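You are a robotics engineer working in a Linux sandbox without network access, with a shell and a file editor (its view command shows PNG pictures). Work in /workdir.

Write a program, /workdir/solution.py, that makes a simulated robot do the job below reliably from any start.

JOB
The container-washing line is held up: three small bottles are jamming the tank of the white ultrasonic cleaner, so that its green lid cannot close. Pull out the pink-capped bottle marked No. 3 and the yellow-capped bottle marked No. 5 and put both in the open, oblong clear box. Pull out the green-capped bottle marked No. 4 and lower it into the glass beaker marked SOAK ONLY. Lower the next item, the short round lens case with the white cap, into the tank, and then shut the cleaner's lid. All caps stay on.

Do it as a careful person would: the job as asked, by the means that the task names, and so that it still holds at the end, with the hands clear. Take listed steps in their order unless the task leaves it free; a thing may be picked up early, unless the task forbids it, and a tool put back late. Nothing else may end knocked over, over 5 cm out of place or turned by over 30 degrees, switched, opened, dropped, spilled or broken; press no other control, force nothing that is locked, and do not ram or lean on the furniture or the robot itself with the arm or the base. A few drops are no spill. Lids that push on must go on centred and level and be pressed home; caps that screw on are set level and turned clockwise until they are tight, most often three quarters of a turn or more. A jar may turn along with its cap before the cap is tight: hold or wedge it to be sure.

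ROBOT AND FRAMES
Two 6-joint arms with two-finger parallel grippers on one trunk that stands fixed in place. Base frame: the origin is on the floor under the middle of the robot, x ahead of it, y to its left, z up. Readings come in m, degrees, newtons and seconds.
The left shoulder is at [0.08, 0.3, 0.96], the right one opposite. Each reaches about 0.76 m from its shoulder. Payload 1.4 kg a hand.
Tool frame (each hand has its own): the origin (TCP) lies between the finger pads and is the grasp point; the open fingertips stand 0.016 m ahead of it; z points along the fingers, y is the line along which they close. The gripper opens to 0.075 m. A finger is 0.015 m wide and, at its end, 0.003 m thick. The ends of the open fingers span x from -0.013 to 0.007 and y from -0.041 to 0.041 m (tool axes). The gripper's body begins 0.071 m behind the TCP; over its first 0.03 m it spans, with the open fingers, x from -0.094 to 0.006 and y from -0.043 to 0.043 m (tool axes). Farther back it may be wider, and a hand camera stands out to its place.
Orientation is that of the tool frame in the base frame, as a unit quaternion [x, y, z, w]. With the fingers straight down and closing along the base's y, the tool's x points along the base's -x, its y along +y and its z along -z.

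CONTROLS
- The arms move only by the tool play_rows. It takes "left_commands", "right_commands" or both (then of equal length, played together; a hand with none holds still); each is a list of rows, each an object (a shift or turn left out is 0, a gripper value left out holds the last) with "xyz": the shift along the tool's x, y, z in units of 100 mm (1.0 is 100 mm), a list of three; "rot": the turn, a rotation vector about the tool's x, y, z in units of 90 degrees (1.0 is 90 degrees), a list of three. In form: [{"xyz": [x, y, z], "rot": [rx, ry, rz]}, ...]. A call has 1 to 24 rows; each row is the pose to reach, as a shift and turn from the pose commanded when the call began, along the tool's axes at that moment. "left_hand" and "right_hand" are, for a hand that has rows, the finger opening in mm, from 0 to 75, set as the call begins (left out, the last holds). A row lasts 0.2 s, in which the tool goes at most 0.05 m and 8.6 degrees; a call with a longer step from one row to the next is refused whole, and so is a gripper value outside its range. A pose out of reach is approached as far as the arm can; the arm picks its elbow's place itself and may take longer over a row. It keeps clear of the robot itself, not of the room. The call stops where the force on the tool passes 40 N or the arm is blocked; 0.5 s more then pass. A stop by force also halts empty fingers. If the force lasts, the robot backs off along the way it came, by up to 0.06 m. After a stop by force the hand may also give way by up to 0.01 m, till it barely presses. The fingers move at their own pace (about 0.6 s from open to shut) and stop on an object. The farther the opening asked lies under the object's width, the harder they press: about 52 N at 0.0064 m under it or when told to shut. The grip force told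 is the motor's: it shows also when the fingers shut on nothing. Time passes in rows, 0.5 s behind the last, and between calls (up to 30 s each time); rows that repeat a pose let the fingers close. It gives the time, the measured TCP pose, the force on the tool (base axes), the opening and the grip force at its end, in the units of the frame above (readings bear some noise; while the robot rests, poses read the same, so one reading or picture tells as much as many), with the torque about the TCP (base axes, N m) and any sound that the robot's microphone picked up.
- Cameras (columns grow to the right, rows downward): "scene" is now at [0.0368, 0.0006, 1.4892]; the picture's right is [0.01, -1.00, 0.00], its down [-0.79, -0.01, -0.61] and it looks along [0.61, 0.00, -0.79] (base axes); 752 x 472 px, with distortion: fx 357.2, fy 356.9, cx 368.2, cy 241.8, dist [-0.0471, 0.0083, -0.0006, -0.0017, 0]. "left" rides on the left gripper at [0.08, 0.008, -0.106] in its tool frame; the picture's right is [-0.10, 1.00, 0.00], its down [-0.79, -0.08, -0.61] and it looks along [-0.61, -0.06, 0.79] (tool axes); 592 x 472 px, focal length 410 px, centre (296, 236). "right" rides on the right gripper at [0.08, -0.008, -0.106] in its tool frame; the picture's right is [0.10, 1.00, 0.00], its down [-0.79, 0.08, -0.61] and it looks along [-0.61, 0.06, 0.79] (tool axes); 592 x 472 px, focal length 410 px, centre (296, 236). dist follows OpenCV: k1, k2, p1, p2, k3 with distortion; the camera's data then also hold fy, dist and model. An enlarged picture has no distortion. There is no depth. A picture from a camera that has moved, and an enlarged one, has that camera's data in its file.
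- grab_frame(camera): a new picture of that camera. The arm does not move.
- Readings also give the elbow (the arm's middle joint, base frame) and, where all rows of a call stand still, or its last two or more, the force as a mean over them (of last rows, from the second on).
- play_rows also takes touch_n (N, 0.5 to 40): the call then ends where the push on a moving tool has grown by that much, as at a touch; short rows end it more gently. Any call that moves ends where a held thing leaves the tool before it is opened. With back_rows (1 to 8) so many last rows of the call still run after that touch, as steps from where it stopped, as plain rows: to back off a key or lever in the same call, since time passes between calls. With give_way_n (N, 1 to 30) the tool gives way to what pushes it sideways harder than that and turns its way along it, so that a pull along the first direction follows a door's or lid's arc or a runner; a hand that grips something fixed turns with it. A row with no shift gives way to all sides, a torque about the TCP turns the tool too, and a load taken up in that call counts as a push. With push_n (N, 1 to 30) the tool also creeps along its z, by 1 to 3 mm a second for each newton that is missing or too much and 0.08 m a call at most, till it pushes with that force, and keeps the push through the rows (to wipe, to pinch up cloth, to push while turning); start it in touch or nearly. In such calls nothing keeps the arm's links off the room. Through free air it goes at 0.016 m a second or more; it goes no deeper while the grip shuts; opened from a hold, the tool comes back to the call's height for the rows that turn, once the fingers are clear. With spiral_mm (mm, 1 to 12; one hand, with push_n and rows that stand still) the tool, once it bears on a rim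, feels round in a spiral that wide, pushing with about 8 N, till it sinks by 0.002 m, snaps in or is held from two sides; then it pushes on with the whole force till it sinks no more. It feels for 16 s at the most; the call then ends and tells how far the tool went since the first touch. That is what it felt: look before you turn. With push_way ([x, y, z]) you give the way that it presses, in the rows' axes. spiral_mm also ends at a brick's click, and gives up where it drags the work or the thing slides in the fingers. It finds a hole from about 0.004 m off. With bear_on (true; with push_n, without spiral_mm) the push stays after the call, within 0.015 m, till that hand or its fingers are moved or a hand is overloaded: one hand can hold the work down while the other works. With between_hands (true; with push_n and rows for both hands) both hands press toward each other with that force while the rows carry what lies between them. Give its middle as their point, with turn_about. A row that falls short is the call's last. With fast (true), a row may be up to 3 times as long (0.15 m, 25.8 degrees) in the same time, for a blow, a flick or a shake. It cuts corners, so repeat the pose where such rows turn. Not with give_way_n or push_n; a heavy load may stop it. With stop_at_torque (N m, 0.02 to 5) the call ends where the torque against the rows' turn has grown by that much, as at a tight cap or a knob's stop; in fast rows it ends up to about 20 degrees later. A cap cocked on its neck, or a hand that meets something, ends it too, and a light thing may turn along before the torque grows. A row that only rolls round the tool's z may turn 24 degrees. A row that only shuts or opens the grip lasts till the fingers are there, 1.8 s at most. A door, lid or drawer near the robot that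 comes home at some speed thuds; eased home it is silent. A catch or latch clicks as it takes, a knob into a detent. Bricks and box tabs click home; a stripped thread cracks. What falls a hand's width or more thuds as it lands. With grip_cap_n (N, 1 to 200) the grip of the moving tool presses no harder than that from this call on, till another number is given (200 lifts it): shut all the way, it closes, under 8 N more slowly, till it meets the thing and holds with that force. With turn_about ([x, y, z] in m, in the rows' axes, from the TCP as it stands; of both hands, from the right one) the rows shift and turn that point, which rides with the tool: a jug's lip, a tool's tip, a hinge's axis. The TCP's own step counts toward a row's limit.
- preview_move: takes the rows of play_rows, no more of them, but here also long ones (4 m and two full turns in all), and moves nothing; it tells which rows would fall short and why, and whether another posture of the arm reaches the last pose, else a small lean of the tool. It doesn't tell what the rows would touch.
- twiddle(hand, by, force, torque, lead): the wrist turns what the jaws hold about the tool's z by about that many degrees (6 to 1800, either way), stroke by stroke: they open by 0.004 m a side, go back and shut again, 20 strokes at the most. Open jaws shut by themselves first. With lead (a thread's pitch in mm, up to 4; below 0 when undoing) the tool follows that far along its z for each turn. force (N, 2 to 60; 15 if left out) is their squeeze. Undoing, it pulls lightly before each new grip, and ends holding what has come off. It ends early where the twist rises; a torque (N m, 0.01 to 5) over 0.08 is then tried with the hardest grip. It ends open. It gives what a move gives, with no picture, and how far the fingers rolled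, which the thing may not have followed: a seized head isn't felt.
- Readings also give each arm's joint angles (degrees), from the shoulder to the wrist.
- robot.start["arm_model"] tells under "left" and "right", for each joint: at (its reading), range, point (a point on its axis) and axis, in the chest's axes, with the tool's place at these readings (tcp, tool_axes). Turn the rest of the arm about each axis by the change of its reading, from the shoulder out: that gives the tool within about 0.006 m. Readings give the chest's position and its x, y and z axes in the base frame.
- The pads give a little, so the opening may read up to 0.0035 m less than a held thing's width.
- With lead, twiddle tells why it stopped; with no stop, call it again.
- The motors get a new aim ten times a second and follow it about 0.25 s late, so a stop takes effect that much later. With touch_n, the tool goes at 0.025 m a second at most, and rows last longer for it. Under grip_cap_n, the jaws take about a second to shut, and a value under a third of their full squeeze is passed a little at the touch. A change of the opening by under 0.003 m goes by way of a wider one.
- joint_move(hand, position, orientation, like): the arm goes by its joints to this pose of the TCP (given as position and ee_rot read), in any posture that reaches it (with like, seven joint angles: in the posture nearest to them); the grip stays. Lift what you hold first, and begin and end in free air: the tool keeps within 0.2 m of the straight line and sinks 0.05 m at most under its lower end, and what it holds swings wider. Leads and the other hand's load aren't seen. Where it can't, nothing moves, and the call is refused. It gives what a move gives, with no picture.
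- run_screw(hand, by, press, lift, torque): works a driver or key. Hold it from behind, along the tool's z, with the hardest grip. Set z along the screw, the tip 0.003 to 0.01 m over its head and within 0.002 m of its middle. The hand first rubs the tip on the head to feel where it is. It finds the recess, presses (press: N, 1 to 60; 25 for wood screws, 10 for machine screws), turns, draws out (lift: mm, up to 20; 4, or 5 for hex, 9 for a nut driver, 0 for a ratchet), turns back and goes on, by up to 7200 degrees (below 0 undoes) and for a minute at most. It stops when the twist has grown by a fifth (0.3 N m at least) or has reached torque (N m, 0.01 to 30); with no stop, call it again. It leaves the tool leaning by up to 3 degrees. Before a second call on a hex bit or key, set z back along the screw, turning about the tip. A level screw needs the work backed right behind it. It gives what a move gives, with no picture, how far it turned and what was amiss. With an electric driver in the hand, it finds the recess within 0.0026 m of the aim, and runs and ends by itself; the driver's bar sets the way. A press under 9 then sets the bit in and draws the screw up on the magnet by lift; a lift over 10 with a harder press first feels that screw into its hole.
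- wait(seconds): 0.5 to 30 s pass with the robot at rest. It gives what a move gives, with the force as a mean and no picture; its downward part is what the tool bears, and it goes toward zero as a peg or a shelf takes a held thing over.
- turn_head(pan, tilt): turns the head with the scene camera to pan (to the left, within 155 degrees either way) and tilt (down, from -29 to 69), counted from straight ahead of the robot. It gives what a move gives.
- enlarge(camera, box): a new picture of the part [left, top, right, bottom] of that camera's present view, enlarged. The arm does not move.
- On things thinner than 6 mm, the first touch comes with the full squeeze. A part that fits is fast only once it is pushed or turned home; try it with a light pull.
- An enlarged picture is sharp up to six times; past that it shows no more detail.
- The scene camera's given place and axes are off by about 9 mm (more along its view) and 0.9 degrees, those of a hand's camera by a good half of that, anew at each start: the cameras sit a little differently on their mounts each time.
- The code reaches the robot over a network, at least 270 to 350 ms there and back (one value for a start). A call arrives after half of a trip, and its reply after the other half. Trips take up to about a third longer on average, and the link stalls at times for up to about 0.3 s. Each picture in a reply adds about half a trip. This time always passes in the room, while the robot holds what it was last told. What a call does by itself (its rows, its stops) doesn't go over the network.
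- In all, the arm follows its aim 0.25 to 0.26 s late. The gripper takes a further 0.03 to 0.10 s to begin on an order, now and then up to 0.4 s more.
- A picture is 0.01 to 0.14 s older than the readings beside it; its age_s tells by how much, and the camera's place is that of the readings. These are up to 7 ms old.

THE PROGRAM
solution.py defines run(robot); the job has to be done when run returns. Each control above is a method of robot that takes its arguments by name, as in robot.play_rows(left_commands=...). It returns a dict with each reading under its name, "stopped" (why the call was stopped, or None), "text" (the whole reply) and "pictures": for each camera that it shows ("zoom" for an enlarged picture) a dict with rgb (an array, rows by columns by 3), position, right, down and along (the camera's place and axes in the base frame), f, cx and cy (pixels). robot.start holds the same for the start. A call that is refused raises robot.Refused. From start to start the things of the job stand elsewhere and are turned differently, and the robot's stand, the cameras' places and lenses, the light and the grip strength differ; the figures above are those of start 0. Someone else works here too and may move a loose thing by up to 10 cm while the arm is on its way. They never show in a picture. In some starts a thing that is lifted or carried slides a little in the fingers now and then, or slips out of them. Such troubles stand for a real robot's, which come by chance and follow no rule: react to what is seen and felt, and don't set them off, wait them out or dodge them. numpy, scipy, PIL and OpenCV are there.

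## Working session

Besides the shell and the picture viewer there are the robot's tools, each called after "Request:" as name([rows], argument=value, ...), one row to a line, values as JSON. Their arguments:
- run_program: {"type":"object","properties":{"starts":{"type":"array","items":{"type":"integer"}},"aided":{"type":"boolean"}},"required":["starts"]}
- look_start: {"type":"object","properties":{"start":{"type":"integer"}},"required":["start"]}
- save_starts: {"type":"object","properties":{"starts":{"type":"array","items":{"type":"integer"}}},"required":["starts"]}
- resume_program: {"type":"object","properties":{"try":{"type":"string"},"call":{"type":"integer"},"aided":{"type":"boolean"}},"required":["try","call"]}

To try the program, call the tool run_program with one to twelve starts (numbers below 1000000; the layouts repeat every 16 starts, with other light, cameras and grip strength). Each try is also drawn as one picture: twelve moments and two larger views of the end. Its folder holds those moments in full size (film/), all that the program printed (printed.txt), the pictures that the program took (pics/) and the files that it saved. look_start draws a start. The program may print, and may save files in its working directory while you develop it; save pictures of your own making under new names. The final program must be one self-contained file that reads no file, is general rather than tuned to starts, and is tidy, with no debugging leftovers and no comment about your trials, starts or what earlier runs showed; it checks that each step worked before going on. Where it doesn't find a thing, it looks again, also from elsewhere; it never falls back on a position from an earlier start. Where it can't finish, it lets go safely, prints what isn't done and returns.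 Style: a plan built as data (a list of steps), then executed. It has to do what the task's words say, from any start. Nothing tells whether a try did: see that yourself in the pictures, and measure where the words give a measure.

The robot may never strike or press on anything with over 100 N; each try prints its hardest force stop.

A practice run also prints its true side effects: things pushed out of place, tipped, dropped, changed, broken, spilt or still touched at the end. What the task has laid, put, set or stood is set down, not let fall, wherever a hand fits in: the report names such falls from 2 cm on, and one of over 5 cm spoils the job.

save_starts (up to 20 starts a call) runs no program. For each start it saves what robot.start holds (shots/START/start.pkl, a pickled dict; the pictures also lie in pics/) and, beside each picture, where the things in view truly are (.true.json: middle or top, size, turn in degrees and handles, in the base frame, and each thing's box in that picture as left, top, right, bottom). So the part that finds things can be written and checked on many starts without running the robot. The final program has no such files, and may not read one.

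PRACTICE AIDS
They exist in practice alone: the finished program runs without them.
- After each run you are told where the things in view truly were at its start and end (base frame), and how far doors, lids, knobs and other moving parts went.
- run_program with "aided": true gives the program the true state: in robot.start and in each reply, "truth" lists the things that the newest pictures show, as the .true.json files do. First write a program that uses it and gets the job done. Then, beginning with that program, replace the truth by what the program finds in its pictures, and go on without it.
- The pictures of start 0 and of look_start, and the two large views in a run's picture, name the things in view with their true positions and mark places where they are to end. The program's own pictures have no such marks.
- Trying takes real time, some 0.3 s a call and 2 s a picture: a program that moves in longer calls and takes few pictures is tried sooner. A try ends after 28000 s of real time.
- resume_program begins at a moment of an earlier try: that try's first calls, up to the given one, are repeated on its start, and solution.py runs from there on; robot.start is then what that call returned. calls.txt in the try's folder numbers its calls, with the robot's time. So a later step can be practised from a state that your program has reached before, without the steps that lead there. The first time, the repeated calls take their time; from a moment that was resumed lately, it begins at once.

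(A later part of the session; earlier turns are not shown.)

```bash
cd /workdir && cat src/p6*
```

```text
# ---------------------------------------------------------------- choosing how to hold and where to set down

SLANTS = np.radians(np.arange(34, 147, 4))  # between the fingers and an item's axis
LEANS = np.radians([0, -4, 4, -8, 8, -12, 12])  # of an item as it is set down
SKEWS = np.radians([0, -15, 15, -30, 30])  # by which closing fingers swing a fallen item round
OPEN_BY, LET_GO_BY = 0.02, 0.006  # how much wider than the item the fingers go, to take it and to let it go

Setting = namedtuple("Setting", "cost vessel position axes")
Grasp = namedtuple("Grasp", "cost arm grip opening position axes hold")


def cheapest(options):
    return min((option for option in options if option), key=lambda option: option.cost, default=None)


def settings(scene, arm, item, grip, hold, vessel):
    """For each posture and lean, the best way to set down in a vessel an item that is held like this."""
    hand = hand_points(grip.width + LET_GO_BY)
    body, middle = carried(item.points, *hold), hold[0] + item.height / 2 * hold[1][:, 2]
    sides = carried(lathe((item.radius, 0.3 * item.height), (item.radius, 0.6 * item.height))[::4], *hold)
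    for (axis, cost), lean in itertools.product(vessel.postures(item), LEANS):
        turns = turns_about(axis) @ turn_onto(hold[1][:, 2], axis) @ rotation([0, lean, 0])
        bottoms = np.column_stack([(turns @ middle)[:, :2], (body @ turns[:, 2].T).min(axis=0)])
        spots = np.repeat(vessel.spots(), len(turns), axis=0)
        axes = np.tile(turns, (len(vessel.spots()), 1, 1))
        positions = spots - np.tile(bottoms, (len(vessel.spots()), 1))
        costs = (cost + 20 * lean ** 2 + arm.strain(positions + 0.03 * UP, axes)
                 - 1.5 * dot(spots - vessel.position, arm.chain.outward(spots)))
        possible = np.isfinite(costs)
        if possible.any():
            positions, axes = positions[possible], axes[possible]
            costs = costs[possible] + sum(scene.crowding(carried(points, positions, axes), item) for points in (hand, sides))
            if np.isfinite(costs.min()):
                yield Setting(costs.min(), vessel, positions[costs.argmin()], axes[costs.argmin()])


def destination(scene, arm, item, grip, hold, vessel, table):
    """The best setting in the vessel, or else one on the table from which to take the item anew."""
    options = list(settings(scene, arm, item, grip, hold, vessel))
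    if table:
        options += [setting._replace(cost=setting.cost + 2 + length(setting.position - vessel.position))
                    for setting in settings(scene, arm, item, grip, hold, table)]
    return cheapest(options)


def grasps(scene, arm, item):
    """For each grip and slant, the best way for a hand to take an item without touching anything else."""
    for grip, skew, slant, flip in itertools.product(item.grips, [0.0] if item.upright else SKEWS, SLANTS, (1, -1)):
        item_axes = rotation(skew * UP) @ item.axes
        axes = turns_about(item_axes[:, 2]) @ item_axes @ aim(0, flip * slant)
        positions = item.point(grip.height) - grip.ahead * axes[:, :, 2]
        costs = (grip.cost + 3 * skew ** 2 + 3 * axes[:, 2, 1] ** 2 + 0.5 * item.upright * (slant - 0.85) ** 2
                 + arm.strain(positions, axes) + np.where(axes[:, 2, 2] < -0.3, 0, np.inf)
                 + sum(0.5 * (axes[:, :, 2] @ missed[:, 2] > 0.97) for position, missed in item.misses
                       if length(position - item.middle) < 0.06))
        possible = np.isfinite(costs)
        if possible.any():
            opening = grip.width / np.cos(skew) + 0.02 * abs(np.tan(skew)) + OPEN_BY * (1 if item.upright else 0.6)
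            positions, axes, hand = positions[possible], axes[possible], hand_points(opening)
            costs = costs[possible] + scene.crowding(carried(np.vstack([hand, hand - 0.04 * UP]), positions, axes), item)
            position, axes = positions[costs.argmin()], axes[costs.argmin()]
            foot = item.point(grip.height) - grip.height * item_axes[:, 2]
            if np.isfinite(costs.min()):
                yield Grasp(costs.min(), arm, grip, opening, position, axes, ((foot - position) @ axes, axes.T @ item_axes))


def best_grasp(scene, item, vessel, table):
    """The grasp that is best together with the setting that it allows."""
    chosen = None
    for grasp in sorted((grasp for arm in scene.arms for grasp in grasps(scene, arm, item)), key=lambda grasp: grasp.cost):
        if chosen and grasp.cost > chosen.cost:
            break
        setting = destination(scene, grasp.arm, item, grasp.grip, grasp.hold, vessel, table)
        if setting:
            chosen = cheapest([chosen, grasp._replace(cost=grasp.cost + setting.cost)])
    return chosen


# ---------------------------------------------------------------- the work

CLEARANCE = 0.02  # between a carried item and the rim that it passes


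class Worker:
    """Carries out the steps of the plan."""

    def __init__(self, robot):
        self.link = Link(robot)
        self.arms = [Arm(self.link, side) for side in ("left", "right")]
        self.scene = Scene(self.link, self.arms)
        self.things, self.cleaner = self.scene.things, self.scene.cleaner

    # ---- getting about

    def travel(self, arm, position, axes):
        """Goes up, across and down to a pose, no higher than it takes to clear the things."""
        start, start_axes = arm.pose()
        margin, points = (0.014 if arm.sighted else 0.035), arm.points()
        lowest = max(start[2], position[2])
        for height in np.arange(lowest, max(lowest, TABLE + 0.3) + 0.005, 0.01):
            way = [(np.append(start[:2], height), start_axes), (np.append(position[:2], height), axes)]
            if length(rotation_vector(start_axes.T @ axes)) > 2.0:
                halfway = (way[0][0] + way[1][0]) / 2
                way.insert(1, (halfway, aim(arm.bearing(halfway), 0.6)))
            poses = [between(*leg, share) for leg in itertools.pairwise(way) for share in np.linspace(0, 1, 15)]
            swept = np.vstack([carried(points, pose[0], arm.within_reach(*pose)) for pose in poses])
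            if self.scene.gaps(swept).min() > margin:
                break
        arm.go(position, axes, FAST, via=way)

    def park(self, *arms):
        """Takes hands back beside the table, out of the head camera's way."""
        for arm in arms:
            side = 1 if arm.side == "left" else -1
            position, axes = np.array([0.27, 0.42 * side, TABLE + 0.2]), aim(0.44 * side, 0.44)
            if arm.load:
                position = np.append(self.cleaner.position[:2] + [-0.12, 0.38 * side], TABLE + 0.24)
                axes = aim(0, 0.9)
            if length(arm.pose()[0] - position) > 0.04:
                self.travel(arm, position, axes)

    # ---- looking

    def find(self, thing):
        """Finds a thing, if need be with the hands out of the way, the head turned, or a hand's camera."""
        if self.scene.find(thing):
            return
        self.park(*self.arms)
        for head in HEAD_POSES:
            self.scene.turn_head(head)
            if self.scene.find(thing):
                return
        self.scene.turn_head(HEAD_POSES[0])
        if not (isinstance(thing, Item) and self.scene.find_item(thing, self.peeks(thing))):
            self.park(*self.arms)
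            raise Trouble(f"the {thing.name} is not to be seen")

    def peeks(self, item):
        """Views of a free hand's camera, down into the tank and at the place where an item was last."""
        places = [self.cleaner.position + self.cleaner.floor * UP] + ([] if item.position is None else [item.position])
        for place, arm in itertools.product(places, self.arms):
            side = 1 if arm.side == "left" else -1
            axes = aim(arm.bearing(place), 0.5) @ rotation([0, 0, side * np.pi / 2])
            position = place - axes @ (arm.mount[0] + 0.32 * arm.mount[1][:, 2])
            if arm.load is None and np.isfinite(arm.strain(position, axes)):
                self.park(*(other for other in self.arms if other is not arm))
                self.meet_cleaner(arm)
                self.travel(arm, position, axes)
                self.sight_cleaner(arm)
                yield arm.view(), place

    def look_round(self):
        """Takes down anew where the things are, as far as they show from where the head is."""
        self.scene.turn_head(self.scene.head)
        self.find(self.cleaner)
        self.scene.note_timer()
        for thing in self.scene.seen(self.cleaner, self.things["timer"]):
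            self.scene.find(thing)

    @staticmethod
    def guesses(view, reach, landmark=None):
        """Shifts of a camera to start fits from: to where a coloured cap shows, or else steps all round."""
        patches = view.blobs(landmark.colour, 300) if landmark and landmark.colour else []
        if not patches:
            return block(*[[-reach, 0, reach]] * 3)
        cap = landmark.point(landmark.cap_middle)
        pixel = min(patches, key=lambda patch: length(patch[0] - view.project(cap)))[0]
        return [np.zeros(3)] + [cap - view.position - unit(view.ray(pixel)) * (length(cap - view.position) + farther)
                                for farther in (-reach, 0.0, reach)]

    def sight_cleaner(self, arm, landmark=None):
        """Corrects the arm's idea of its whole pose by where the cleaner shows; True if it does."""
        cleaner, view = self.cleaner, arm.view()
        parts = [(points, None) for points, _ in arm.load.look(*arm.load_pose())] if arm.load else []
        parts += [thing.look(thing.position, thing.axes)[0] for thing in self.scene.seen()
                  if isinstance(thing, Item) and thing.colour and thing.upright and cleaner.holds(thing.middle)]
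        parts += cleaner.seen_from(view.position)
        coloured = [(points, kind if kind in COLOURS else None) for points, kind in parts]

        def fitted(shifts, sway):
            def registered(shape, guess, reaches):
                return view.register(lambda _: shape, guess, [], arm.pose()[0], sway, reaches)

            rough = [registered(shape, [*shift, 0, 0, 0], (30, 20, 12, 6)) for shift in shifts for shape in (parts, coloured)]
            fine = (registered(parts, fit.values, (6, 3, 2)) for fit in rough)
            return best(fit for fit in fine if arm.may_be_off_by(fit.values))

        fit = fitted([np.zeros(3)], [0.006] * 3 + [0.02] * 3) if arm.sighted else Fit(None, 0.0)
        if fit.quality < 0.65:
            sway = [0.01] * 3 + [0.03] * 3 if arm.sighted else [0.02] * 3 + [0.06] * 3
            fit = best([fit, fitted(self.guesses(view, 0.015, landmark), sway)])
        if fit.quality < 0.5:
            return False
        arm.correct(fit.values)
        arm.sighted = True
        return True

    def meet_cleaner(self, arm):
        """Brings a hand that has lost its bearings before the cleaner, where its camera tells where it is."""
        cleaner = self.cleaner
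        axes = aim(arm.bearing(cleaner.position), 0.9)
        middle = cleaner.position + 0.17 * UP - 0.06 * np.cos(cleaner.lid) * (heading(cleaner.yaw) + UP)
        for back in (0.12, 0.16):
            if not arm.sighted:
                self.travel(arm, middle - back * axes[:, 2], axes)
                self.sight_cleaner(arm)
        if not arm.sighted:
            raise Trouble(f"the {arm.side} hand's camera does not make out the cleaner")

    def sight(self, arm, parts, reach, least, landmark=None):
        """Corrects the arm's idea of its position by where a thing shows; True if it does, about where it should."""
        view = arm.view()
        fit = best(view.register(lambda _: parts, [*shift, 0, 0, 0], [], arm.pose()[0], [reach] * 3 + [0.002] * 3, (10, 6, 3, 2))
                   for shift in self.guesses(view, reach, landmark))
        if fit.quality < least or length(fit.values[:3]) > 2 * reach + 0.004:
            return False
        arm.correct(fit.values)
        return True

    def sight_item(self, arm, item, reach):
        """Like sight, for an item; one that has fallen in the tank is hidden by the wall, and the cleaner serves."""
        parts = item.look(item.position, item.axes)
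        if self.cleaner.holds(item.middle) and not item.upright:
            found = self.sight_cleaner(arm)
        else:
            found = self.sight(arm, parts[:1] if item.colour and item.upright else parts, reach, 0.4, item)
        if not found:
            raise Trouble(f"the {item.name} is not where it was seen")

    @staticmethod
    def check_hold(arm):
        """Measures how the item sits in the fingers, in case it has slid or swung."""
        item, view, (position, axes), (foot, item_axes) = arm.load, arm.view(), arm.pose(), arm.hold
        pinched, down = foot + arm.grip.height * item_axes[:, 2], -item_axes[:, 2]
        ways = np.column_stack([down, [0, 1, 0], np.cross(down, [0, 1, 0])])

        def hold(values):
            turn = rotation(values[3:])
            return pinched + ways @ values[:3] + turn @ (foot - pinched), turn @ item_axes

        def fitted(slide, swing, spread):
            return view.fit(lambda values: [(carried(points, position, axes), kind) for points, kind in item.look(*hold(values))],
                            [slide, 0, 0, 0, swing, 0], spread, (16, 10, 6, 3, 2))

        fit = best(fitted(slide, 0, [0.005, 0.002, 0.0005, 0.01, 0.003, 0.01]) for slide in (0, 0.006, 0.012))
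        swung = best(fitted(0, swing, [0.008, 0.002, 0.006, 0.03, 0.2, 0.03]) for swing in (-0.6, -0.3, 0, 0.3, 0.6))
        if abs(swung.values[4]) > 0.2 and swung.quality > max(fit.quality + 0.2, 0.55):
            fit = swung
        if fit.quality > 0.3:
            arm.hold = hold(fit.values)

    # ---- handling

    def pick(self, item, grasp):
        """Takes an item and lifts it clear."""
        _, arm, grip, opening, position, axes, hold = grasp
        item.misses.append((position, axes))
        self.park(*(other for other in self.arms if other is not arm))
        source = self.scene.vessel_at(item.middle)
        arm.set_fingers(opening)
        self.meet_cleaner(arm)
        self.travel(arm, position - 0.09 * axes[:, 2], axes)
        if not (source is self.cleaner and self.sight_cleaner(arm, item)):
            self.sight_item(arm, item, 0.007 if item.upright else 0.012)
        arm.go(position - 0.04 * axes[:, 2], axes, 2 * SLOW)
        self.sight_item(arm, item, 0.005)
        arm.home_in(position, axes, 0.0028, back=-axes[:, 2])
        arm.set_fingers(0.0)
        if abs(arm.width - grip.width) > 0.003:
            raise Trouble(f"the fingers closed to {1000 * arm.width:.0f} mm, which is not the {item.name}")
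        arm.take_up(item, grip, axes @ hold[1])
        item.misses.clear()
        rise = (source.height - source.floor if source else 0.02) + CLEARANCE
        arm.go(arm.pose()[0] + rise * UP, arm.pose()[1], 1.5 * SLOW)
        arm.sighted = item.upright

    def put(self, arm, vessel, table=None):
        """Sets the held item down in a vessel, or on the table if that is the better way there."""
        def choose():
            setting = destination(self.scene, arm, arm.load, arm.grip, arm.hold, vessel, table)
            if setting is None:
                raise Trouble(f"the {vessel.name} is out of reach")
            return setting

        self.meet_cleaner(arm)
        _, vessel, position, axes = choose()
        table, depth = None, vessel.height - vessel.floor
        self.travel(arm, position + (depth + CLEARANCE) * UP, axes)
        if not isinstance(vessel, Table):
            self.check_unmoved(vessel)
        self.check_hold(arm)
        if vessel is self.cleaner:
            self.sight_cleaner(arm)
        _, _, position, axes = choose()
        if length((arm.pose()[0] - position)[:2]) > 0.02:
            self.travel(arm, position + (depth + CLEARANCE) * UP, axes)
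        via = [(position + (depth + 0.012) * UP, axes)]
        if vessel is self.things["beaker"]:
            arm.go(position + (depth - 0.032) * UP, axes, via=via)
            self.sight(arm, vessel.look(vessel.position, vessel.axes), 0.004, 0.28)
            via = []
        arm.home_in(position + 0.012 * UP, axes, 0.004, UP, via)
        arm.go(position - 0.001 * UP, axes, SLOW / 2)
        self.let_go(arm)

    def check_unmoved(self, vessel):
        """Looks at a vessel once more; one that was found again where it had failed to show is only hidden by the arm."""
        position, yaw = vessel.position, vessel.yaw
        if self.scene.find_cleaner() if vessel is self.cleaner else self.scene.is_still_there(vessel):
            moved = length(vessel.position - position) > 0.008 or any(vessel.core) and abs(np.sin(vessel.yaw - yaw)) > 0.15
        else:
            moved, vessel.missed_at = length(position - vessel.missed_at) > 0.008, position
        if moved:
            raise Trouble(f"the {vessel.name} is not where it was seen")

    def let_go(self, arm):
        item = arm.load
        item.position, item.axes = arm.load_pose()
        arm.load = None
        arm.set_fingers(arm.grip.width + LET_GO_BY, force=12)
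        arm.go(arm.pose()[0] + 0.04 * UP, arm.pose()[1], 1.5 * SLOW)
        self.park(arm)

    def swing_lid(self, goal):
        """Pinches the lid's tab from its sides and leads it round the hinge to an angle."""
        cleaner = self.cleaner

        def pose(angle):
            axes = aim(cleaner.yaw, np.radians(50) + 0.43 * angle)
            return cleaner.pinch_point(angle) - axes @ [0.001, 0.0, 0.01], axes

        position, axes = pose(cleaner.lid)
        arm = min(self.arms, key=lambda arm: arm.stretch(position, axes) + (arm.load is not None))
        self.park(*(other for other in self.arms if other is not arm))
        self.meet_cleaner(arm)
        arm.set_fingers(0.066)
        self.travel(arm, position - 0.16 * axes[:, 2], axes)
        for back in (0.13, 0.07, 0.03):
            arm.go(position - back * axes[:, 2], axes, 2 * SLOW)
            if not self.sight_cleaner(arm):
                raise Trouble("the lid does not show in front of the fingers")
        arm.home_in(position, axes, 0.003, back=-axes[:, 2])
        arm.set_fingers(0.0, force=15)
        if abs(arm.width - cleaner.TAB_WIDTH) > 0.005:
            raise Trouble(f"the fingers closed to {1000 * arm.width:.0f} mm, which is not the lid's tab")
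        *arc, end = (pose(angle) for angle in np.linspace(cleaner.lid, max(goal, np.radians(7)), 20)[1:])
        arm.go(*end, via=arc)
        if goal == 0:
            arm.go(end[0] - 0.028 * UP, end[1], SLOW / 3)
        cleaner.lid = goal
        arm.set_fingers(0.066)
        arm.go(arm.pose()[0] - 0.035 * heading(cleaner.yaw) + 0.01 * UP, arm.pose()[1])
        self.park(arm)
        self.find(cleaner)

    def recover(self):
        """Gets the hands clear after a trouble; an item that has left the fingers is taken to lie below them."""
        for arm in self.arms:
            position, axes = arm.pose()
            if position[0] < 0.3:
                continue
            if arm.load:
                arm.set_fingers(0.0)
            if arm.load and not arm.is_holding():
                arm.load.position, arm.load.axes = arm.load.resting([*position[:2], 0, np.pi / 2], self.scene.ground(position))
                arm.load = None
            if arm.load:
                arm.go(np.append(position[:2], max(position[2], TABLE + 0.2)), axes, 1.5 * SLOW)
            else:
                arm.set_fingers(min(arm.width + 0.008, 0.075), force=12)
                arm.go(position - 0.04 * axes[:, 2] + 0.03 * UP, axes, 1.5 * SLOW)
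            arm.sighted = False
            self.park(arm)
            if arm.load is None:
                arm.set_fingers(0.075)
                arm.offset, arm.twist = np.zeros(3), np.eye(3)
            arm.settle_aim()

    def empty_hands(self):
        """Puts down on the table whatever is still in a hand."""
        for arm in self.arms:
            if arm.load:
                table = self.scene.free_table()
                self.put(arm, table or self.cleaner)

    # ---- the steps

    def survey(self):
        for arm in self.arms:
            if arm.mount is None:
                found = arm.calibrate(self.link.robot.start["pictures"][arm.side])
                arm.go(arm.pose()[0] + 0.1 * UP, arm.pose()[1], FAST)
                if not found and not arm.calibrate(arm.picture()):
                    arm.mount = None
                    raise Trouble(f"the {arm.side} fingertips do not show")
            self.park(arm)
        for head in HEAD_POSES:
            self.scene.turn_head(head)
            if self.scene.calibrate():
                break
        else:
            raise Trouble("the cleaner is not to be seen")
        for name in ("box", "beaker", "pink", "yellow", "green", "case"):
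            self.find(self.things[name])

    def is_in(self, item, vessel):
        self.find(vessel)
        if any(arm.load is item for arm in self.arms):
            return False
        self.find(item)
        return vessel.holds(item.middle)

    def bring(self, item, into):
        """Puts an item into a vessel; one that has fallen may have to be put down and taken anew on the way."""
        item, vessel = self.things[item], self.things[into]
        self.look_round()
        if self.cleaner.lid < np.radians(75):
            self.swing_lid(np.radians(90))
        for _ in range(4):
            if self.is_in(item, vessel):
                return
            arm = next((arm for arm in self.arms if arm.load is item), None)
            table = self.scene.free_table() if arm or not item.upright else None
            if arm is None:
                grasp = best_grasp(self.scene, item, vessel, table)
                if grasp is None:
                    table = self.scene.free_table()
                    grasp = best_grasp(self.scene, item, vessel, table)
                if grasp is None:
                    raise Trouble(f"no hand can take the {item.name}")
                self.pick(item, grasp)
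                arm = grasp.arm
            self.put(arm, vessel, table)
        raise Trouble(f"the {item.name} is not in the {vessel.name}")

    def review(self, places):
        """Checks that the items are still where they belong, and puts back any that is not."""
        for item, into in places.items():
            if not self.is_in(self.things[item], self.things[into]):
                self.bring(item, into)

    def shut_lid(self):
        self.find(self.cleaner)
        if self.cleaner.lid > np.radians(3):
            self.swing_lid(0.0)
        if self.cleaner.lid > np.radians(3):
            raise Trouble(f"the lid stands open by {np.degrees(self.cleaner.lid):.0f} degrees")


# ---------------------------------------------------------------- the plan

TRIES = 6
Step = namedtuple("Step", "words action arguments")

PLAN = [
    Step("find the things on the sideboard", Worker.survey, {}),
    Step("put the pink-capped bottle No. 3 in the clear box", Worker.bring, {"item": "pink", "into": "box"}),
    Step("put the yellow-capped bottle No. 5 in the clear box", Worker.bring, {"item": "yellow", "into": "box"}),
    Step("lower the green-capped bottle No. 4 into the beaker", Worker.bring, {"item": "green", "into": "beaker"}),
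    Step("lower the lens case into the tank", Worker.bring, {"item": "case", "into": "cleaner"}),
    Step("check that everything is in its place", Worker.review,
         {"places": {"pink": "box", "yellow": "box", "green": "beaker", "case": "cleaner"}}),
    Step("shut the cleaner's lid", Worker.shut_lid, {}),
]


def attempt(words, action, *worker, **arguments):
    """Does something once; True if it went without trouble."""
    try:
        action(*worker, **arguments)
    except Trouble as trouble:
        print(f"Trouble ({words}): {trouble}")
        return False
    return True


def carry_out(worker, step):
    """Tries a step till its own check passes; False if it never does."""
    for _ in range(TRIES):
        if attempt(step.words, step.action, worker, **step.arguments):
            return True
        attempt("get the hands clear", worker.recover)
    return False


def run(robot):
    worker = Worker(robot)
    for index, step in enumerate(PLAN):
        if not carry_out(worker, step):
            carry_out(worker, Step("put down what is held", Worker.empty_hands, {}))
            print("Not done: " + "; ".join(step.words for step in PLAN[index:]))
            return
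    print("The job is done.")
```

```bash
cd /workdir && ls runs/025_start208 && cat runs/025_start208/printed.txt && cat dev/debug.py && cat dev/faults.py
```

```text
calls.txt
film
film.png
motion.pkl
ov
pics
printed.txt
solution.py
trace.txt
views.pkl
Trouble (put the pink-capped bottle No. 3 in the clear box): the pink-capped bottle is not where it was seen
Trouble (lower the lens case into the tank): the left arm was stopped: stopped in row 3 (left hand): the held thing left the tool; the commanded pose is now the measured one
Trouble (lower the lens case into the tank): the left hand stays 13 mm from its goal
Trouble (lower the lens case into the tank): the left arm was stopped: stopped in row 24 (left hand): the held thing left the tool; the commanded pose is now the measured one
Trouble (lower the lens case into the tank): the left arm was stopped: stopped in row 24 (left hand): the held thing left the tool; the commanded pose is now the measured one
The job is done.


# ================= practice-only instrumentation
import pickle, time, traceback, os, builtins
_LOG=[]; _VIEWS=[]; _TR=[]; _ST={'t':0,'truth':[],'last':{}}
def _say(*a):
    _TR.append('%6.1f '%_ST['t']+' '.join(str(np.round(x,4)) if isinstance(x,(np.ndarray,float)) else str(x) for x in a))
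def print(*a):
    _say('PRINT',*a); builtins.print(*a)
np.set_printoptions(suppress=True,linewidth=200)
_call=Link.call
def _call2(self,control,**kw):
    r=_call(self,control,**kw); _ST['t']=r.get('time',_ST['t']); _ST['link']=self; _ST['n']=_ST.get('n',0)+1
    for l in r['text'].split('\n'):
        if 'heard' in l: _say('SOUND',l)
    if r.get('stopped'): _say('STOP call',_ST['n'],r['text'][:300].replace('\n',' | '))
    if r.get('pictures'):
        _ST['truth']=r.get('truth') or []
        for t in _ST['truth']:
            if t['name'] in('travel box','soaking beaker','lens case','ultrasonic cleaner','kitchen timer'):
                o=_ST['last'].get(t['name'])
                if o and np.linalg.norm(np.subtract(t['centre'],o['centre']))>0.0025 and (t['name']!='lens case' or t['centre'][2]<0.825): _say('TRUE MOVE',t['name'],o['centre'],'->',t['centre'],o.get('yaw'),t.get('yaw'),t.get('tilt'))
                _ST['last'][t['name']]=t
    return r
Link.call=_call2
def _model():
    import copy
    w=_ST.get('worker')
    if w is None: return None
    return dict(things={k:(t.position,t.axes,getattr(t,'lid',None)) for k,t in w.things.items()},
        arms={a.side:dict(offset=a.offset,twist=a.twist,mount=a.mount,hold=a.hold,load=a.load and a.load.name,sighted=a.sighted,aimed=a.aimed) for a in w.arms})
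_winit=Worker.__init__
def _winit2(self,robot): _winit(self,robot); _ST['worker']=self
Worker.__init__=_winit2
_init=View.__init__
def _init2(self,picture,position,axes,screens=()):
    _init(self,picture,position,axes,screens); self.n=len(_LOG); self.best=None
    for v in _VIEWS: _flush(v)
    _VIEWS[:]=[self]
    import inspect
    self.tag='<'.join(f.function for f in inspect.stack()[2:4])
    rd={k:v for k,v in _ST['link'].readings.items() if k not in('pictures','text','truth')} if 'link' in _ST else {}
    _LOG.append(dict(tag=self.tag,pic={k:(cv2.imencode('.png',v)[1] if k=='rgb' else v) for k,v in picture.items()},position=position,axes=axes,screens=list(screens),truth=_ST['truth'],state=rd,call=_ST.get('n',0),model=_model()))
View.__init__=_init2
_fit=View.fit
def _fit2(self,shape,guess,spread,reaches=(8,5,3,2)):
    f=_fit(self,shape,guess,spread,reaches)
    key=len(f.values)
    if self.best is None: self.best={}
    if key not in self.best or f.quality>self.best[key][0]: self.best[key]=(f.quality,shape(f.values),f.values)
    return f
View.fit=_fit2
def _flush(v):
    im=np.clip(v.rgb-4,0,255).astype(np.uint8); txt=''
    for q,parts,vals in (v.best or {}).values():
        o=v.outline(parts); txt+=' %.2f'%q
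        if len(o.kinds):
            px=o.mix@v.project(np.vstack([p for p,_ in parts])); sh,cl=v.edges(px,o,3)
            for p,s,c in zip(px,sh,cl): cv2.circle(im,tuple(int(x) for x in np.round(p)),1,(0,255,0) if abs(s)<1.3 and c>0.4 else (255,0,0),-1)
    cv2.putText(im,f'{v.n} {v.tag}{txt}',(4,16),0,0.6,(255,255,0),2)
    os.makedirs('ov',exist_ok=True); cv2.imwrite('ov/%03d.jpg'%v.n,im[...,::-1])
def _true(thing,p):
    n={'clear box':'travel box','beaker':'soaking beaker','cleaner':'ultrasonic cleaner','lens case':'lens case'}.get(thing.name,'travel bottle')
    ts=[t for t in _ST['truth'] if t['name']==n]
    if not ts or p is None: return '-'
    h={'travel bottle':0.04,'lens case':0.018}.get(n,thing.height/2)
    mid=p[0]+p[1][:,2]*h; t=min(ts,key=lambda t:np.linalg.norm(t['centre']-mid))
    return 'err %s tilt %s/%.0f'%(np.round((mid-t['centre'])*1000).tolist(),t.get('tilt'),np.degrees(np.arccos(np.clip(p[1][2,2],-1,1))))
def _q(): return 'v%d q'%_VIEWS[0].n+','.join('%.2f'%b[0] for b in (_VIEWS[0].best or {}).values()) if _VIEWS else ''
def _wrap(cls,name,after):
    f=getattr(cls,name)
    def g(self,*a,**k):
        t=time.process_time(); r=f(self,*a,**k); after(self,r,time.process_time()-t,*a,**k); return r
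    setattr(cls,name,g)
_wrap(Scene,'find',lambda s,r,t,th:_say('find',th.name,r,_q(),th.position,_true(th,(th.position,th.axes) if r else None),'lid %.1f'%np.degrees(th.lid) if th is s.cleaner else '','%.1fs'%t))
_wrap(Scene,'calibrate',lambda s,r,t:_say('calibrate',r,_q(),s.cleaner.position,_true(s.cleaner,(s.cleaner.position,s.cleaner.axes) if r else None),'yaw %.1f'%np.degrees(s.cleaner.yaw)))
_wrap(Arm,'calibrate',lambda s,r,t,p:_say('mount',s.side,r,_q(),s.mount[0]))
_wrap(Arm,'correct',lambda s,r,t,c:_say('  correct',s.side,_q(),np.round(c[:3]*1000,1),np.round(np.degrees(c[3:6]),1),'off',np.round(s.offset*1000),np.round(np.degrees(rotation_vector(s.twist)),1)))
_wrap(Arm,'go',lambda s,r,t,p,R,*a,**k:_say('  go',s.side,np.round(p,3),'yaw %.0f pitch %.0f'%(np.degrees(np.arctan2(-R[0,1],R[1,1])),np.degrees(np.arccos(-R[2,2]))),'err',np.round((s.pose()[0]-p)*1000,1),'w',s.width,'call',_ST['n']))
_chk=Worker.check_hold
def _chk2(arm):
    _chk(arm); _say('  hold',_q(),'grip',np.round(1000*(arm.hold[0]+arm.hold[1][:,2]*arm.grip.height),1),'axis',np.round(np.degrees([np.arctan2(-arm.hold[1][0,2],-arm.hold[1][2,2]),np.arcsin(arm.hold[1][1,2])]),1),_true(arm.load,arm.load_pose()))
Worker.check_hold=staticmethod(_chk2)
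_let=Worker.let_go
def _let2(self,arm):
    if _ST['last']:
        arm.view(); _say('  release',_true(arm.load,arm.load_pose()),[(t['name'],t.get('foot_top_z')) for t in _ST['truth'] if t['name'] in('travel bottle','lens case') and np.linalg.norm(t['centre'][:2]-arm.load_pose()[0][:2])<0.035])
    _let(self,arm)
Worker.let_go=_let2
_MOT=[]
_setf=Arm.set_fingers
def _setf2(self,opening,force=200):
    if opening==0.066 and abs(self.width-0.0436)<0.005 and self.pose()[0][0]>0.45 and _ST['last']:
        self.view(); w=_ST['worker']; w.scene.view(w.cleaner.pinch_point(0),0.25)
        _say('PRINT lid before release',[t['now'] for t in _ST['truth'] if t['name']=='ultrasonic cleaner lid'], 'v',_VIEWS[0].n,'force',self.link.readings[self.side+'_contact_force'])
    _setf(self,opening,force)
Arm.set_fingers=_setf2
_bg=best_grasp
def best_grasp(scene,item,vessel,table):
    t=time.process_time(); r=_bg(scene,item,vessel,table)
    _say('  grasp',item.name,r and (r.arm.side,round(float(r.cost),2),r.grip.height,r.grip.ahead),'table',table and len(table.places),'%.1fs'%(time.process_time()-t)); return r
_dest=destination
def destination(*a):
    t=time.process_time(); r=_dest(*a)
    import inspect
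    if inspect.stack()[1].function=='choose': _say('  setting',r and (r.vessel.name,round(float(r.cost),2),np.round(r.position,3),'lean %.0f'%np.degrees(np.arccos(min(1,(r.axes@a[4][1])[2,2]))),'gap %.0f'%(1000*a[0].gaps(carried(hand_points(a[3].width+LET_GO_BY),r.position,r.axes),a[2]).min())),'%.1fs'%(time.process_time()-t))
    return r
_run=run
def run(robot):
    try: _run(robot)
    except Exception: _say(traceback.format_exc()); raise
    finally:
        for v in _VIEWS: _flush(v)
        open('trace.txt','w').write('\n'.join(_TR)+'\n'); pickle.dump(_LOG,open('views.pkl','wb')); pickle.dump(_MOT,open('motion.pkl','wb'))

# ================= practice-only faults of my own making, to exercise the recoveries
import zlib
_F={}
def _pick_fault(robot):
    rng=np.random.default_rng(zlib.crc32(robot.start['pictures']['scene']['rgb'][::40,::40].tobytes())+SALT); _F.clear()
    if not FAULTS: return
    _F['rng']=rng; _F['list']=[]
    for group in FAULTS:
        kind,item=group[rng.integers(len(group))]
        f=dict(kind=kind,item=item,done=False,rows=int(rng.integers(3,ROWS)),tilt=float(rng.choice(TILTS)),count=0); _F['list'].append(f); _say('PRINT fault planned',kind,item,f['rows'],f['tilt'])
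def _due(kind,thing):
    w=_ST['worker']
    return next((f for f in _F.get('list',[]) if f['kind']==kind and not f['done'] and w.things[f['item']] is thing),None)
_play=Arm.play
def _play2(self,aims):
    f=self.load and _due('drop',self.load)
    if f:
        left=f['rows']-f['count']; f['count']+=len(aims)
        if left<=len(aims):
            f['done']=True; _play(self,aims[:max(left,1)]); rng=_F['rng']
            if f['tilt'] and self.load_pose()[0][2]>self.link_ground()+0.012:
                p,R=self.pose(); a=rng.uniform(0,2*np.pi)
                try: self.go(p+0.012*UP,rotation(np.radians(f['tilt'])*heading(a))@R,FAST)
                except Trouble as t: _say('tilt failed',t)
            _say('PRINT fault drop',self.load.name,'foot',self.load_pose()[0]-_ST['worker'].cleaner.position)
            self.set_fingers(self.width+0.02); self.set_fingers(0.0); self.aimed=self.angles()
            raise Trouble('the arm was stopped: (made up) the held thing left')
    _play(self,aims)
Arm.play=_play2
Arm.link_ground=lambda s:_ST['worker'].scene.ground(s.load_pose()[0])
def _shove(thing,keep):
    rng=_F['rng']; sc=_ST['worker'].scene
    for _ in range(200):
        p=thing.position+rng.uniform(0.03,0.1)*heading(rng.uniform(0,2*np.pi))
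        ring=p+oval(thing.radius+max(thing.core),thing.radius+max(thing.core),0.02)
        if sc.gaps(ring,thing)[:-1].min()>0.005 and -0.19<p[0]-sc.cleaner.position[0]<0.06: break
    _say('PRINT fault belief',thing.name,np.round(p-thing.position,3)); thing.position=p
_pickf=Worker.pick
def _pick2(self,item,grasp):
    f=_due('move',item)
    if f:
        f['done']=True; old=item.position; _shove(item,None); grasp=grasp._replace(position=grasp.position+item.position-old)
    f=_due('slide',item)
    if f:
        f['done']=True; _F['slide']=True; _say('PRINT fault slide',item.name)
    _pickf(self,item,grasp)
Worker.pick=_pick2
_take=Arm.take_up
def _take2(self,item,grip,ax):
    _take(self,item,grip,ax)
    if _F.pop('slide',False):
        self.load=None; p,R=self.pose(); self.set_fingers(grip.width+0.005); self.go(p+0.005*UP,R); self.set_fingers(0.0); self.load=item
Arm.take_up=_take2
_putf=Worker.put
def _put2(self,arm,vessel,table=None):
    f=_due('move',vessel)
    if f: f['done']=True; _shove(vessel,None)
    _putf(self,arm,vessel,table)
Worker.put=_put2
_winit3=Worker.__init__
def _winit4(self,robot): _winit3(self,robot); _pick_fault(robot)
Worker.__init__=_winit4
_let3=Worker.let_go
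def _let4(self,arm):
    f=_due('ram',arm.load)
    if f:
        f['done']=True; _say('PRINT fault ram'); p,R=arm.pose(); arm.go(p-0.07*UP,R,SLOW/2); _say('PRINT no stop',arm.link.readings[arm.side+'_contact_force']); arm.go(p,R)
    _let3(self,arm)
Worker.let_go=_let4
_look=Worker.look_round
def _look2(self):
    n=sum(1 for k in('pink','yellow','green') if not self.cleaner.holds(self.things[k].middle))
    f=next((f for f in _F.get('list',[]) if f['kind']=='lid' and not f['done']),None)
    if f and n==3: f['done']=True; _say('PRINT fault lid'); self.swing_lid(0.0)
    _look(self)
Worker.look_round=_look2
_sfind=Scene.find
def _sfind2(self,thing):
    f=_due('blind',thing)
    if f and thing.position is not None and (self.cleaner.holds(thing.middle) == (f['item']=='case')):
        f['count']+=1; f['done']=f['count']>=4; _say('PRINT fault blind',thing.name); return False
    f=_due('nowhere',thing)
    if f and (f['count'] or any(a.load and a.load.name.startswith('green') for a in self.arms)):
        f['count']=1; thing.missed_at=np.zeros(3); return False
    return _sfind(self,thing)
Scene.find=_sfind2
_still=Scene.is_still_there
def _still2(self,v):
    f=_due('nowhere',v)
    if f and any(a.load and a.load.name.startswith('green') for a in self.arms): return False
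    return _still(self,v)
Scene.is_still_there=_still2
```

```bash
cd /workdir && head -80 runs/025_start208/trace.txt | cut -c1-220
```

```text
   0.0 PRINT fault planned lid case 13 0.0
   0.0 PRINT fault planned blind pink 9 0.0
   0.0 mount left True v0 q0.65 [ 0.0777  0.0106 -0.1035]
   2.2   go left [0.397 0.3   0.987] yaw -0 pitch 0 err [-0.2  0.   1.7] w 0.0748 call 1
   6.6   go left [0.27 0.42 1.  ] yaw 25 pitch 25 err [0.  1.3 1.5] w 0.0748 call 2
   6.6 mount right True v1 q0.55 [ 0.0781 -0.0095 -0.108 ]
   8.9   go right [ 0.399 -0.3    0.986] yaw 1 pitch 1 err [ 0.2  0.3 -0.1] w 0.0751 call 3
  13.4   go right [ 0.27 -0.42  1.  ] yaw -25 pitch 25 err [-1.3  0.1  1.7] w 0.0751 call 4
  14.9 calibrate True v3 q0.84 [0.59   0.0463 0.8   ] err [-12.0, 6.0, 0.0] tilt 0/0 yaw -0.7
  14.9 find clear box True v5 q0.85 [0.4858 0.3432 0.8   ] err [-7.0, 7.0, 1.0] tilt 0/0  2.0s
  14.9 find beaker True v8 q0.74 [ 0.5759 -0.1986  0.8   ] err [-12.0, 8.0, 1.0] tilt 0/0  0.3s
  14.9 find pink-capped bottle True v9 q0.87 [0.5911 0.0946 0.862 ] err [-9.0, 7.0, 0.0] tilt 0/0  0.1s
  14.9 find yellow-capped bottle True v10 q0.90 [0.5905 0.0466 0.862 ] err [-9.0, 7.0, 0.0] tilt 0/0  0.1s
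  14.9 find green-capped bottle True v11 q0.88 [ 0.5899 -0.0016  0.862 ] err [-10.0, 6.0, 0.0] tilt 0/0  0.1s
  14.9 find lens case True v12 q0.70 [ 0.4288 -0.0317  0.8   ] err [-11.0, 8.0, 0.0] tilt 0/0  0.3s
  14.9 find cleaner True v14 q0.83 [0.59   0.0464 0.8   ] err [-12.0, 6.0, 0.0] tilt 0/0 lid 88.4 0.1s
  14.9 find clear box True v15 q0.81 [0.4859 0.3433 0.8   ] err [-7.0, 7.0, 1.0] tilt 0/0  0.1s
  14.9 find beaker True v16 q0.76 [ 0.5758 -0.1985  0.8   ] err [-12.0, 8.0, 1.0] tilt 0/0  0.1s
  14.9 find lens case True v17 q0.71 [ 0.4288 -0.0316  0.8   ] err [-11.0, 8.0, 0.0] tilt 0/0  0.2s
  14.9 find pink-capped bottle True v18 q0.88 [0.591  0.0947 0.862 ] err [-9.0, 7.0, 0.0] tilt 0/0  0.1s
  14.9 find yellow-capped bottle True v19 q0.89 [0.5904 0.0466 0.862 ] err [-10.0, 7.0, 0.0] tilt 0/0  0.1s
  14.9 find green-capped bottle True v20 q0.88 [ 0.5898 -0.0015  0.862 ] err [-10.0, 6.0, 0.0] tilt 0/0  0.1s
  14.9 find clear box True v21 q0.82 [0.4859 0.3433 0.8   ] err [-7.0, 7.0, 1.0] tilt 0/0  0.1s
  14.9 find pink-capped bottle True v22 q0.86 [0.591  0.0947 0.862 ] err [-9.0, 7.0, 0.0] tilt 0/0  0.1s
  14.9   grasp pink-capped bottle ('left', 0.2, 0.0775, 0.006) table None 0.2s
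  38.7   go left [0.503 0.087 1.043] yaw -26 pitch 52 err [ 2.  -1.2  0.1] w 0.0448 call 29
  38.7   correct left v23 q0.86 [-11.7   9.3   3. ] [ 0.5 -1.3 -3. ] off [-12.   9.   3.] [ 1.7 -0.9  2.7]
  46.4   go left [0.566 0.172 0.99 ] yaw -72 pitch 58 err [0.9 0.9 1.2] w 0.0448 call 31
  46.4   correct left v24 q0.85 [ 1.9 -0.7  0.7] [-0.3 -0.7  0.6] off [-10.   9.   4.] [ 0.9 -1.5  2.8]
  49.0   go left [0.579 0.132 0.964] yaw -72 pitch 58 err [ 0.3 -0.9 -0.3] w 0.0448 call 33
  49.0   correct left v25 q0.83 [0.4 2.9 0.4] [ 0. -0. -0.] off [-9. 12.  4.] [ 0.9 -1.5  2.8]
  52.4   go left [0.589 0.1   0.943] yaw -72 pitch 58 err [ 0.5 -1.1  1. ] w 0.0448 call 35
  57.7   go left [0.592 0.098 1.02 ] yaw -72 pitch 58 err [-0.1  0.5 -3. ] w 0.0252 call 37
  57.7   setting ('clear box', -0.03, array([0.51 , 0.362, 0.886]), 'lean 0', 'gap 17') 0.1s
  67.3   go left [0.51  0.362 0.963] yaw 7 pitch 58 err [-3.3 -0.9 -5. ] w 0.0252 call 39
  67.3   hold v27 q0.85 grip [2.  0.  4.2] axis [58.4  0.2] err [-6.0, 13.0, 0.0] tilt 1/1
  67.3   setting ('clear box', -0.03, array([0.509, 0.361, 0.885]), 'lean 0', 'gap 17') 0.1s
  74.1   go left [0.509 0.361 0.897] yaw -0 pitch 58 err [-3.7 -0.3 -3.3] w 0.0252 call 42
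  75.9   go left [0.512 0.361 0.929] yaw -0 pitch 58 err [-0.7  1.5  3. ] w 0.0252 call 43
  78.3   go left [0.512 0.361 0.899] yaw -0 pitch 58 err [-2.  -0.8 -3.5] w 0.0252 call 44
  80.4   go left [0.509 0.361 0.884] yaw -0 pitch 58 err [-1.1  0.2  0.2] w 0.0252 call 45
  80.4   release err [-6.0, 11.0, -1.0] tilt 1/0 [('travel bottle', [0.804, 0.884])]
  85.4   go left [0.508 0.361 0.923] yaw -0 pitch 59 err [0.6 0.9 4.1] w 0.031 call 48
  91.1   go left [0.27 0.42 1.  ] yaw 25 pitch 25 err [0.3 0.7 4.4] w 0.031 call 49
  91.1 find clear box True v29 q0.74 [0.4859 0.3432 0.8   ] err [-7.0, 7.0, 1.0] tilt 0/0  0.1s
  91.1 PRINT fault blind pink-capped bottle
  91.1 PRINT fault blind pink-capped bottle
  93.6 PRINT fault blind pink-capped bottle
  95.7 PRINT fault blind pink-capped bottle
 113.5   go left [0.583 0.18  0.998] yaw -116 pitch 29 err [-0.3 -0.4 -0.7] w 0.031 call 60
 113.5   correct left v34 q0.69 [ 1.5 -6.2 -2. ] [-1.  -1.   0.2] off [-8.  5.  2.] [-0.5 -1.8  2.4]
 120.0   go left [0.433 0.469 0.939] yaw -82 pitch 29 err [-2.3  0.2 -4.1] w 0.031 call 63
 120.0   grasp pink-capped bottle ('left', 5.28, 0.0775, 0.006) table 8 7.5s
 138.0   go left [0.521 0.313 0.912] yaw -51 pitch 15 err [1.  1.3 3.3] w 0.037 call 70
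 138.0 PRINT Trouble (put the pink-capped bottle No. 3 in the clear box): the pink-capped bottle is not where it was seen
 144.3   go left [0.514 0.32  0.984] yaw -51 pitch 15 err [-0.2 -2.1 -0.6] w 0.0454 call 73
 153.3   go left [0.27 0.42 1.  ] yaw 25 pitch 25 err [-1.7 -0.5  2. ] w 0.0454 call 75
 156.6 find cleaner True v43 q0.83 [0.59   0.0464 0.8   ] err [-12.0, 6.0, 0.0] tilt 0/0 lid 88.3 0.1s
 156.6 find clear box True v44 q0.79 [0.4858 0.3432 0.8   ] err [-7.0, 7.0, 1.0] tilt 0/0  0.1s
 156.6 find beaker True v45 q0.76 [ 0.5759 -0.1986  0.8   ] err [-12.0, 8.0, 1.0] tilt 0/0  0.1s
 156.6 find lens case True v46 q0.72 [ 0.4288 -0.0317  0.8   ] err [-11.0, 8.0, 0.0] tilt 0/0  0.3s
 156.6 find pink-capped bottle True v47 q0.81 [0.5143 0.3594 0.804 ] err [-3.0, 10.0, 0.0] tilt 0/0  0.7s
 156.6 find yellow-capped bottle True v48 q0.90 [0.5904 0.0466 0.862 ] err [-10.0, 7.0, 0.0] tilt 0/0  0.1s
 156.6 find green-capped bottle True v49 q0.90 [ 0.5899 -0.0015  0.862 ] err [-10.0, 6.0, 0.0] tilt 0/0  0.1s
 156.6 find clear box True v50 q0.77 [0.4858 0.3432 0.8   ] err [-7.0, 7.0, 1.0] tilt 0/0  0.1s
 156.6 find pink-capped bottle True v51 q0.96 [0.5147 0.3595 0.804 ] err [-2.0, 10.0, 0.0] tilt 0/0  0.1s
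 156.6 find cleaner True v53 q0.83 [0.59   0.0464 0.8   ] err [-12.0, 6.0, 0.0] tilt 0/0 lid 88.4 0.1s
 156.6 find clear box True v54 q0.79 [0.4858 0.3432 0.8   ] err [-7.0, 7.0, 1.0] tilt 0/0  0.1s
 156.6 find beaker True v55 q0.75 [ 0.5759 -0.1986  0.8   ] err [-12.0, 8.0, 1.0] tilt 0/0  0.0s
 156.6 find lens case True v56 q0.72 [ 0.4288 -0.0317  0.8   ] err [-11.0, 8.0, 0.0] tilt 0/0  0.2s
 156.6 find pink-capped bottle True v57 q0.96 [0.5147 0.3594 0.804 ] err [-2.0, 10.0, 0.0] tilt 0/0  0.1s
 156.6 find yellow-capped bottle True v58 q0.89 [0.5904 0.0465 0.862 ] err [-10.0, 7.0, 0.0] tilt 0/0  0.1s
 156.6 find green-capped bottle True v59 q0.90 [ 0.5899 -0.0015  0.862 ] err [-10.0, 6.0, 0.0] tilt 0/0  0.1s
 156.6 find clear box True v60 q0.77 [0.4858 0.3432 0.8   ] err [-7.0, 7.0, 1.0] tilt 0/0  0.1s
 156.6 find yellow-capped bottle True v61 q0.89 [0.5904 0.0465 0.862 ] err [-10.0, 7.0, 0.0] tilt 0/0  0.1s
 156.6   grasp yellow-capped bottle ('left', 0.25, 0.0775, 0.006) table None 0.6s
 178.9   go left [0.503 0.087 1.043] yaw -26 pitch 52 err [ 0.9 -1.8 -1.1] w 0.045 call 100
 178.9   correct left v62 q0.87 [-11.8   9.2   3.2] [ 0.6 -1.1 -2.8] off [-12.   9.   3.] [ 1.5 -0.7  2.6]
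 186.2   go left [0.565 0.124 0.99 ] yaw -72 pitch 58 err [-0.9 -0.6 -2.4] w 0.045 call 102
 186.2   correct left v63 q0.81 [ 0.5 -2.3  0.5] [-0.1 -0.7  0.6] off [-11.   7.   4.] [ 0.7 -1.   2.7]
```

```bash
cd /workdir && cat dev/mont.py && ls runs/025_start208/ov | sed -n 30,45p && python3 dev/mont.py /tmp/m.png 3 0.8 runs/025_start208/ov/03[4-8].jpg runs/025_start208/ov/042.jpg
```

```text
import sys
from PIL import Image, ImageDraw
def mont(files,out,cols=2,scale=1.0,label=True):
    ims=[Image.open(f).convert('RGB') if isinstance(f,str) else Image.fromarray(f) for f in files]
    w=int(max(i.width for i in ims)*scale);h=int(max(i.height for i in ims)*scale)
    rows=(len(ims)+cols-1)//cols
    M=Image.new('RGB',(w*cols,h*rows))
    for k,i in enumerate(ims):
        if scale!=1: i=i.resize((int(i.width*scale),int(i.height*scale)),Image.LANCZOS)
        if label and isinstance(files[k],str): ImageDraw.Draw(i).text((3,3),'/'.join(files[k].split('/')[-3:]).replace('pics/','').replace('film/',''),fill=(255,255,0))
        M.paste(i,((k%cols)*w,(k//cols)*h))
    M.save(out)
if __name__=='__main__':
    mont(sys.argv[4:],sys.argv[1],int(sys.argv[2]),float(sys.argv[3]))
029.jpg
030.jpg
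031.jpg
032.jpg
033.jpg
034.jpg
035.jpg
036.jpg
037.jpg
038.jpg
039.jpg
040.jpg
041.jpg
042.jpg
043.jpg
044.jpg
```

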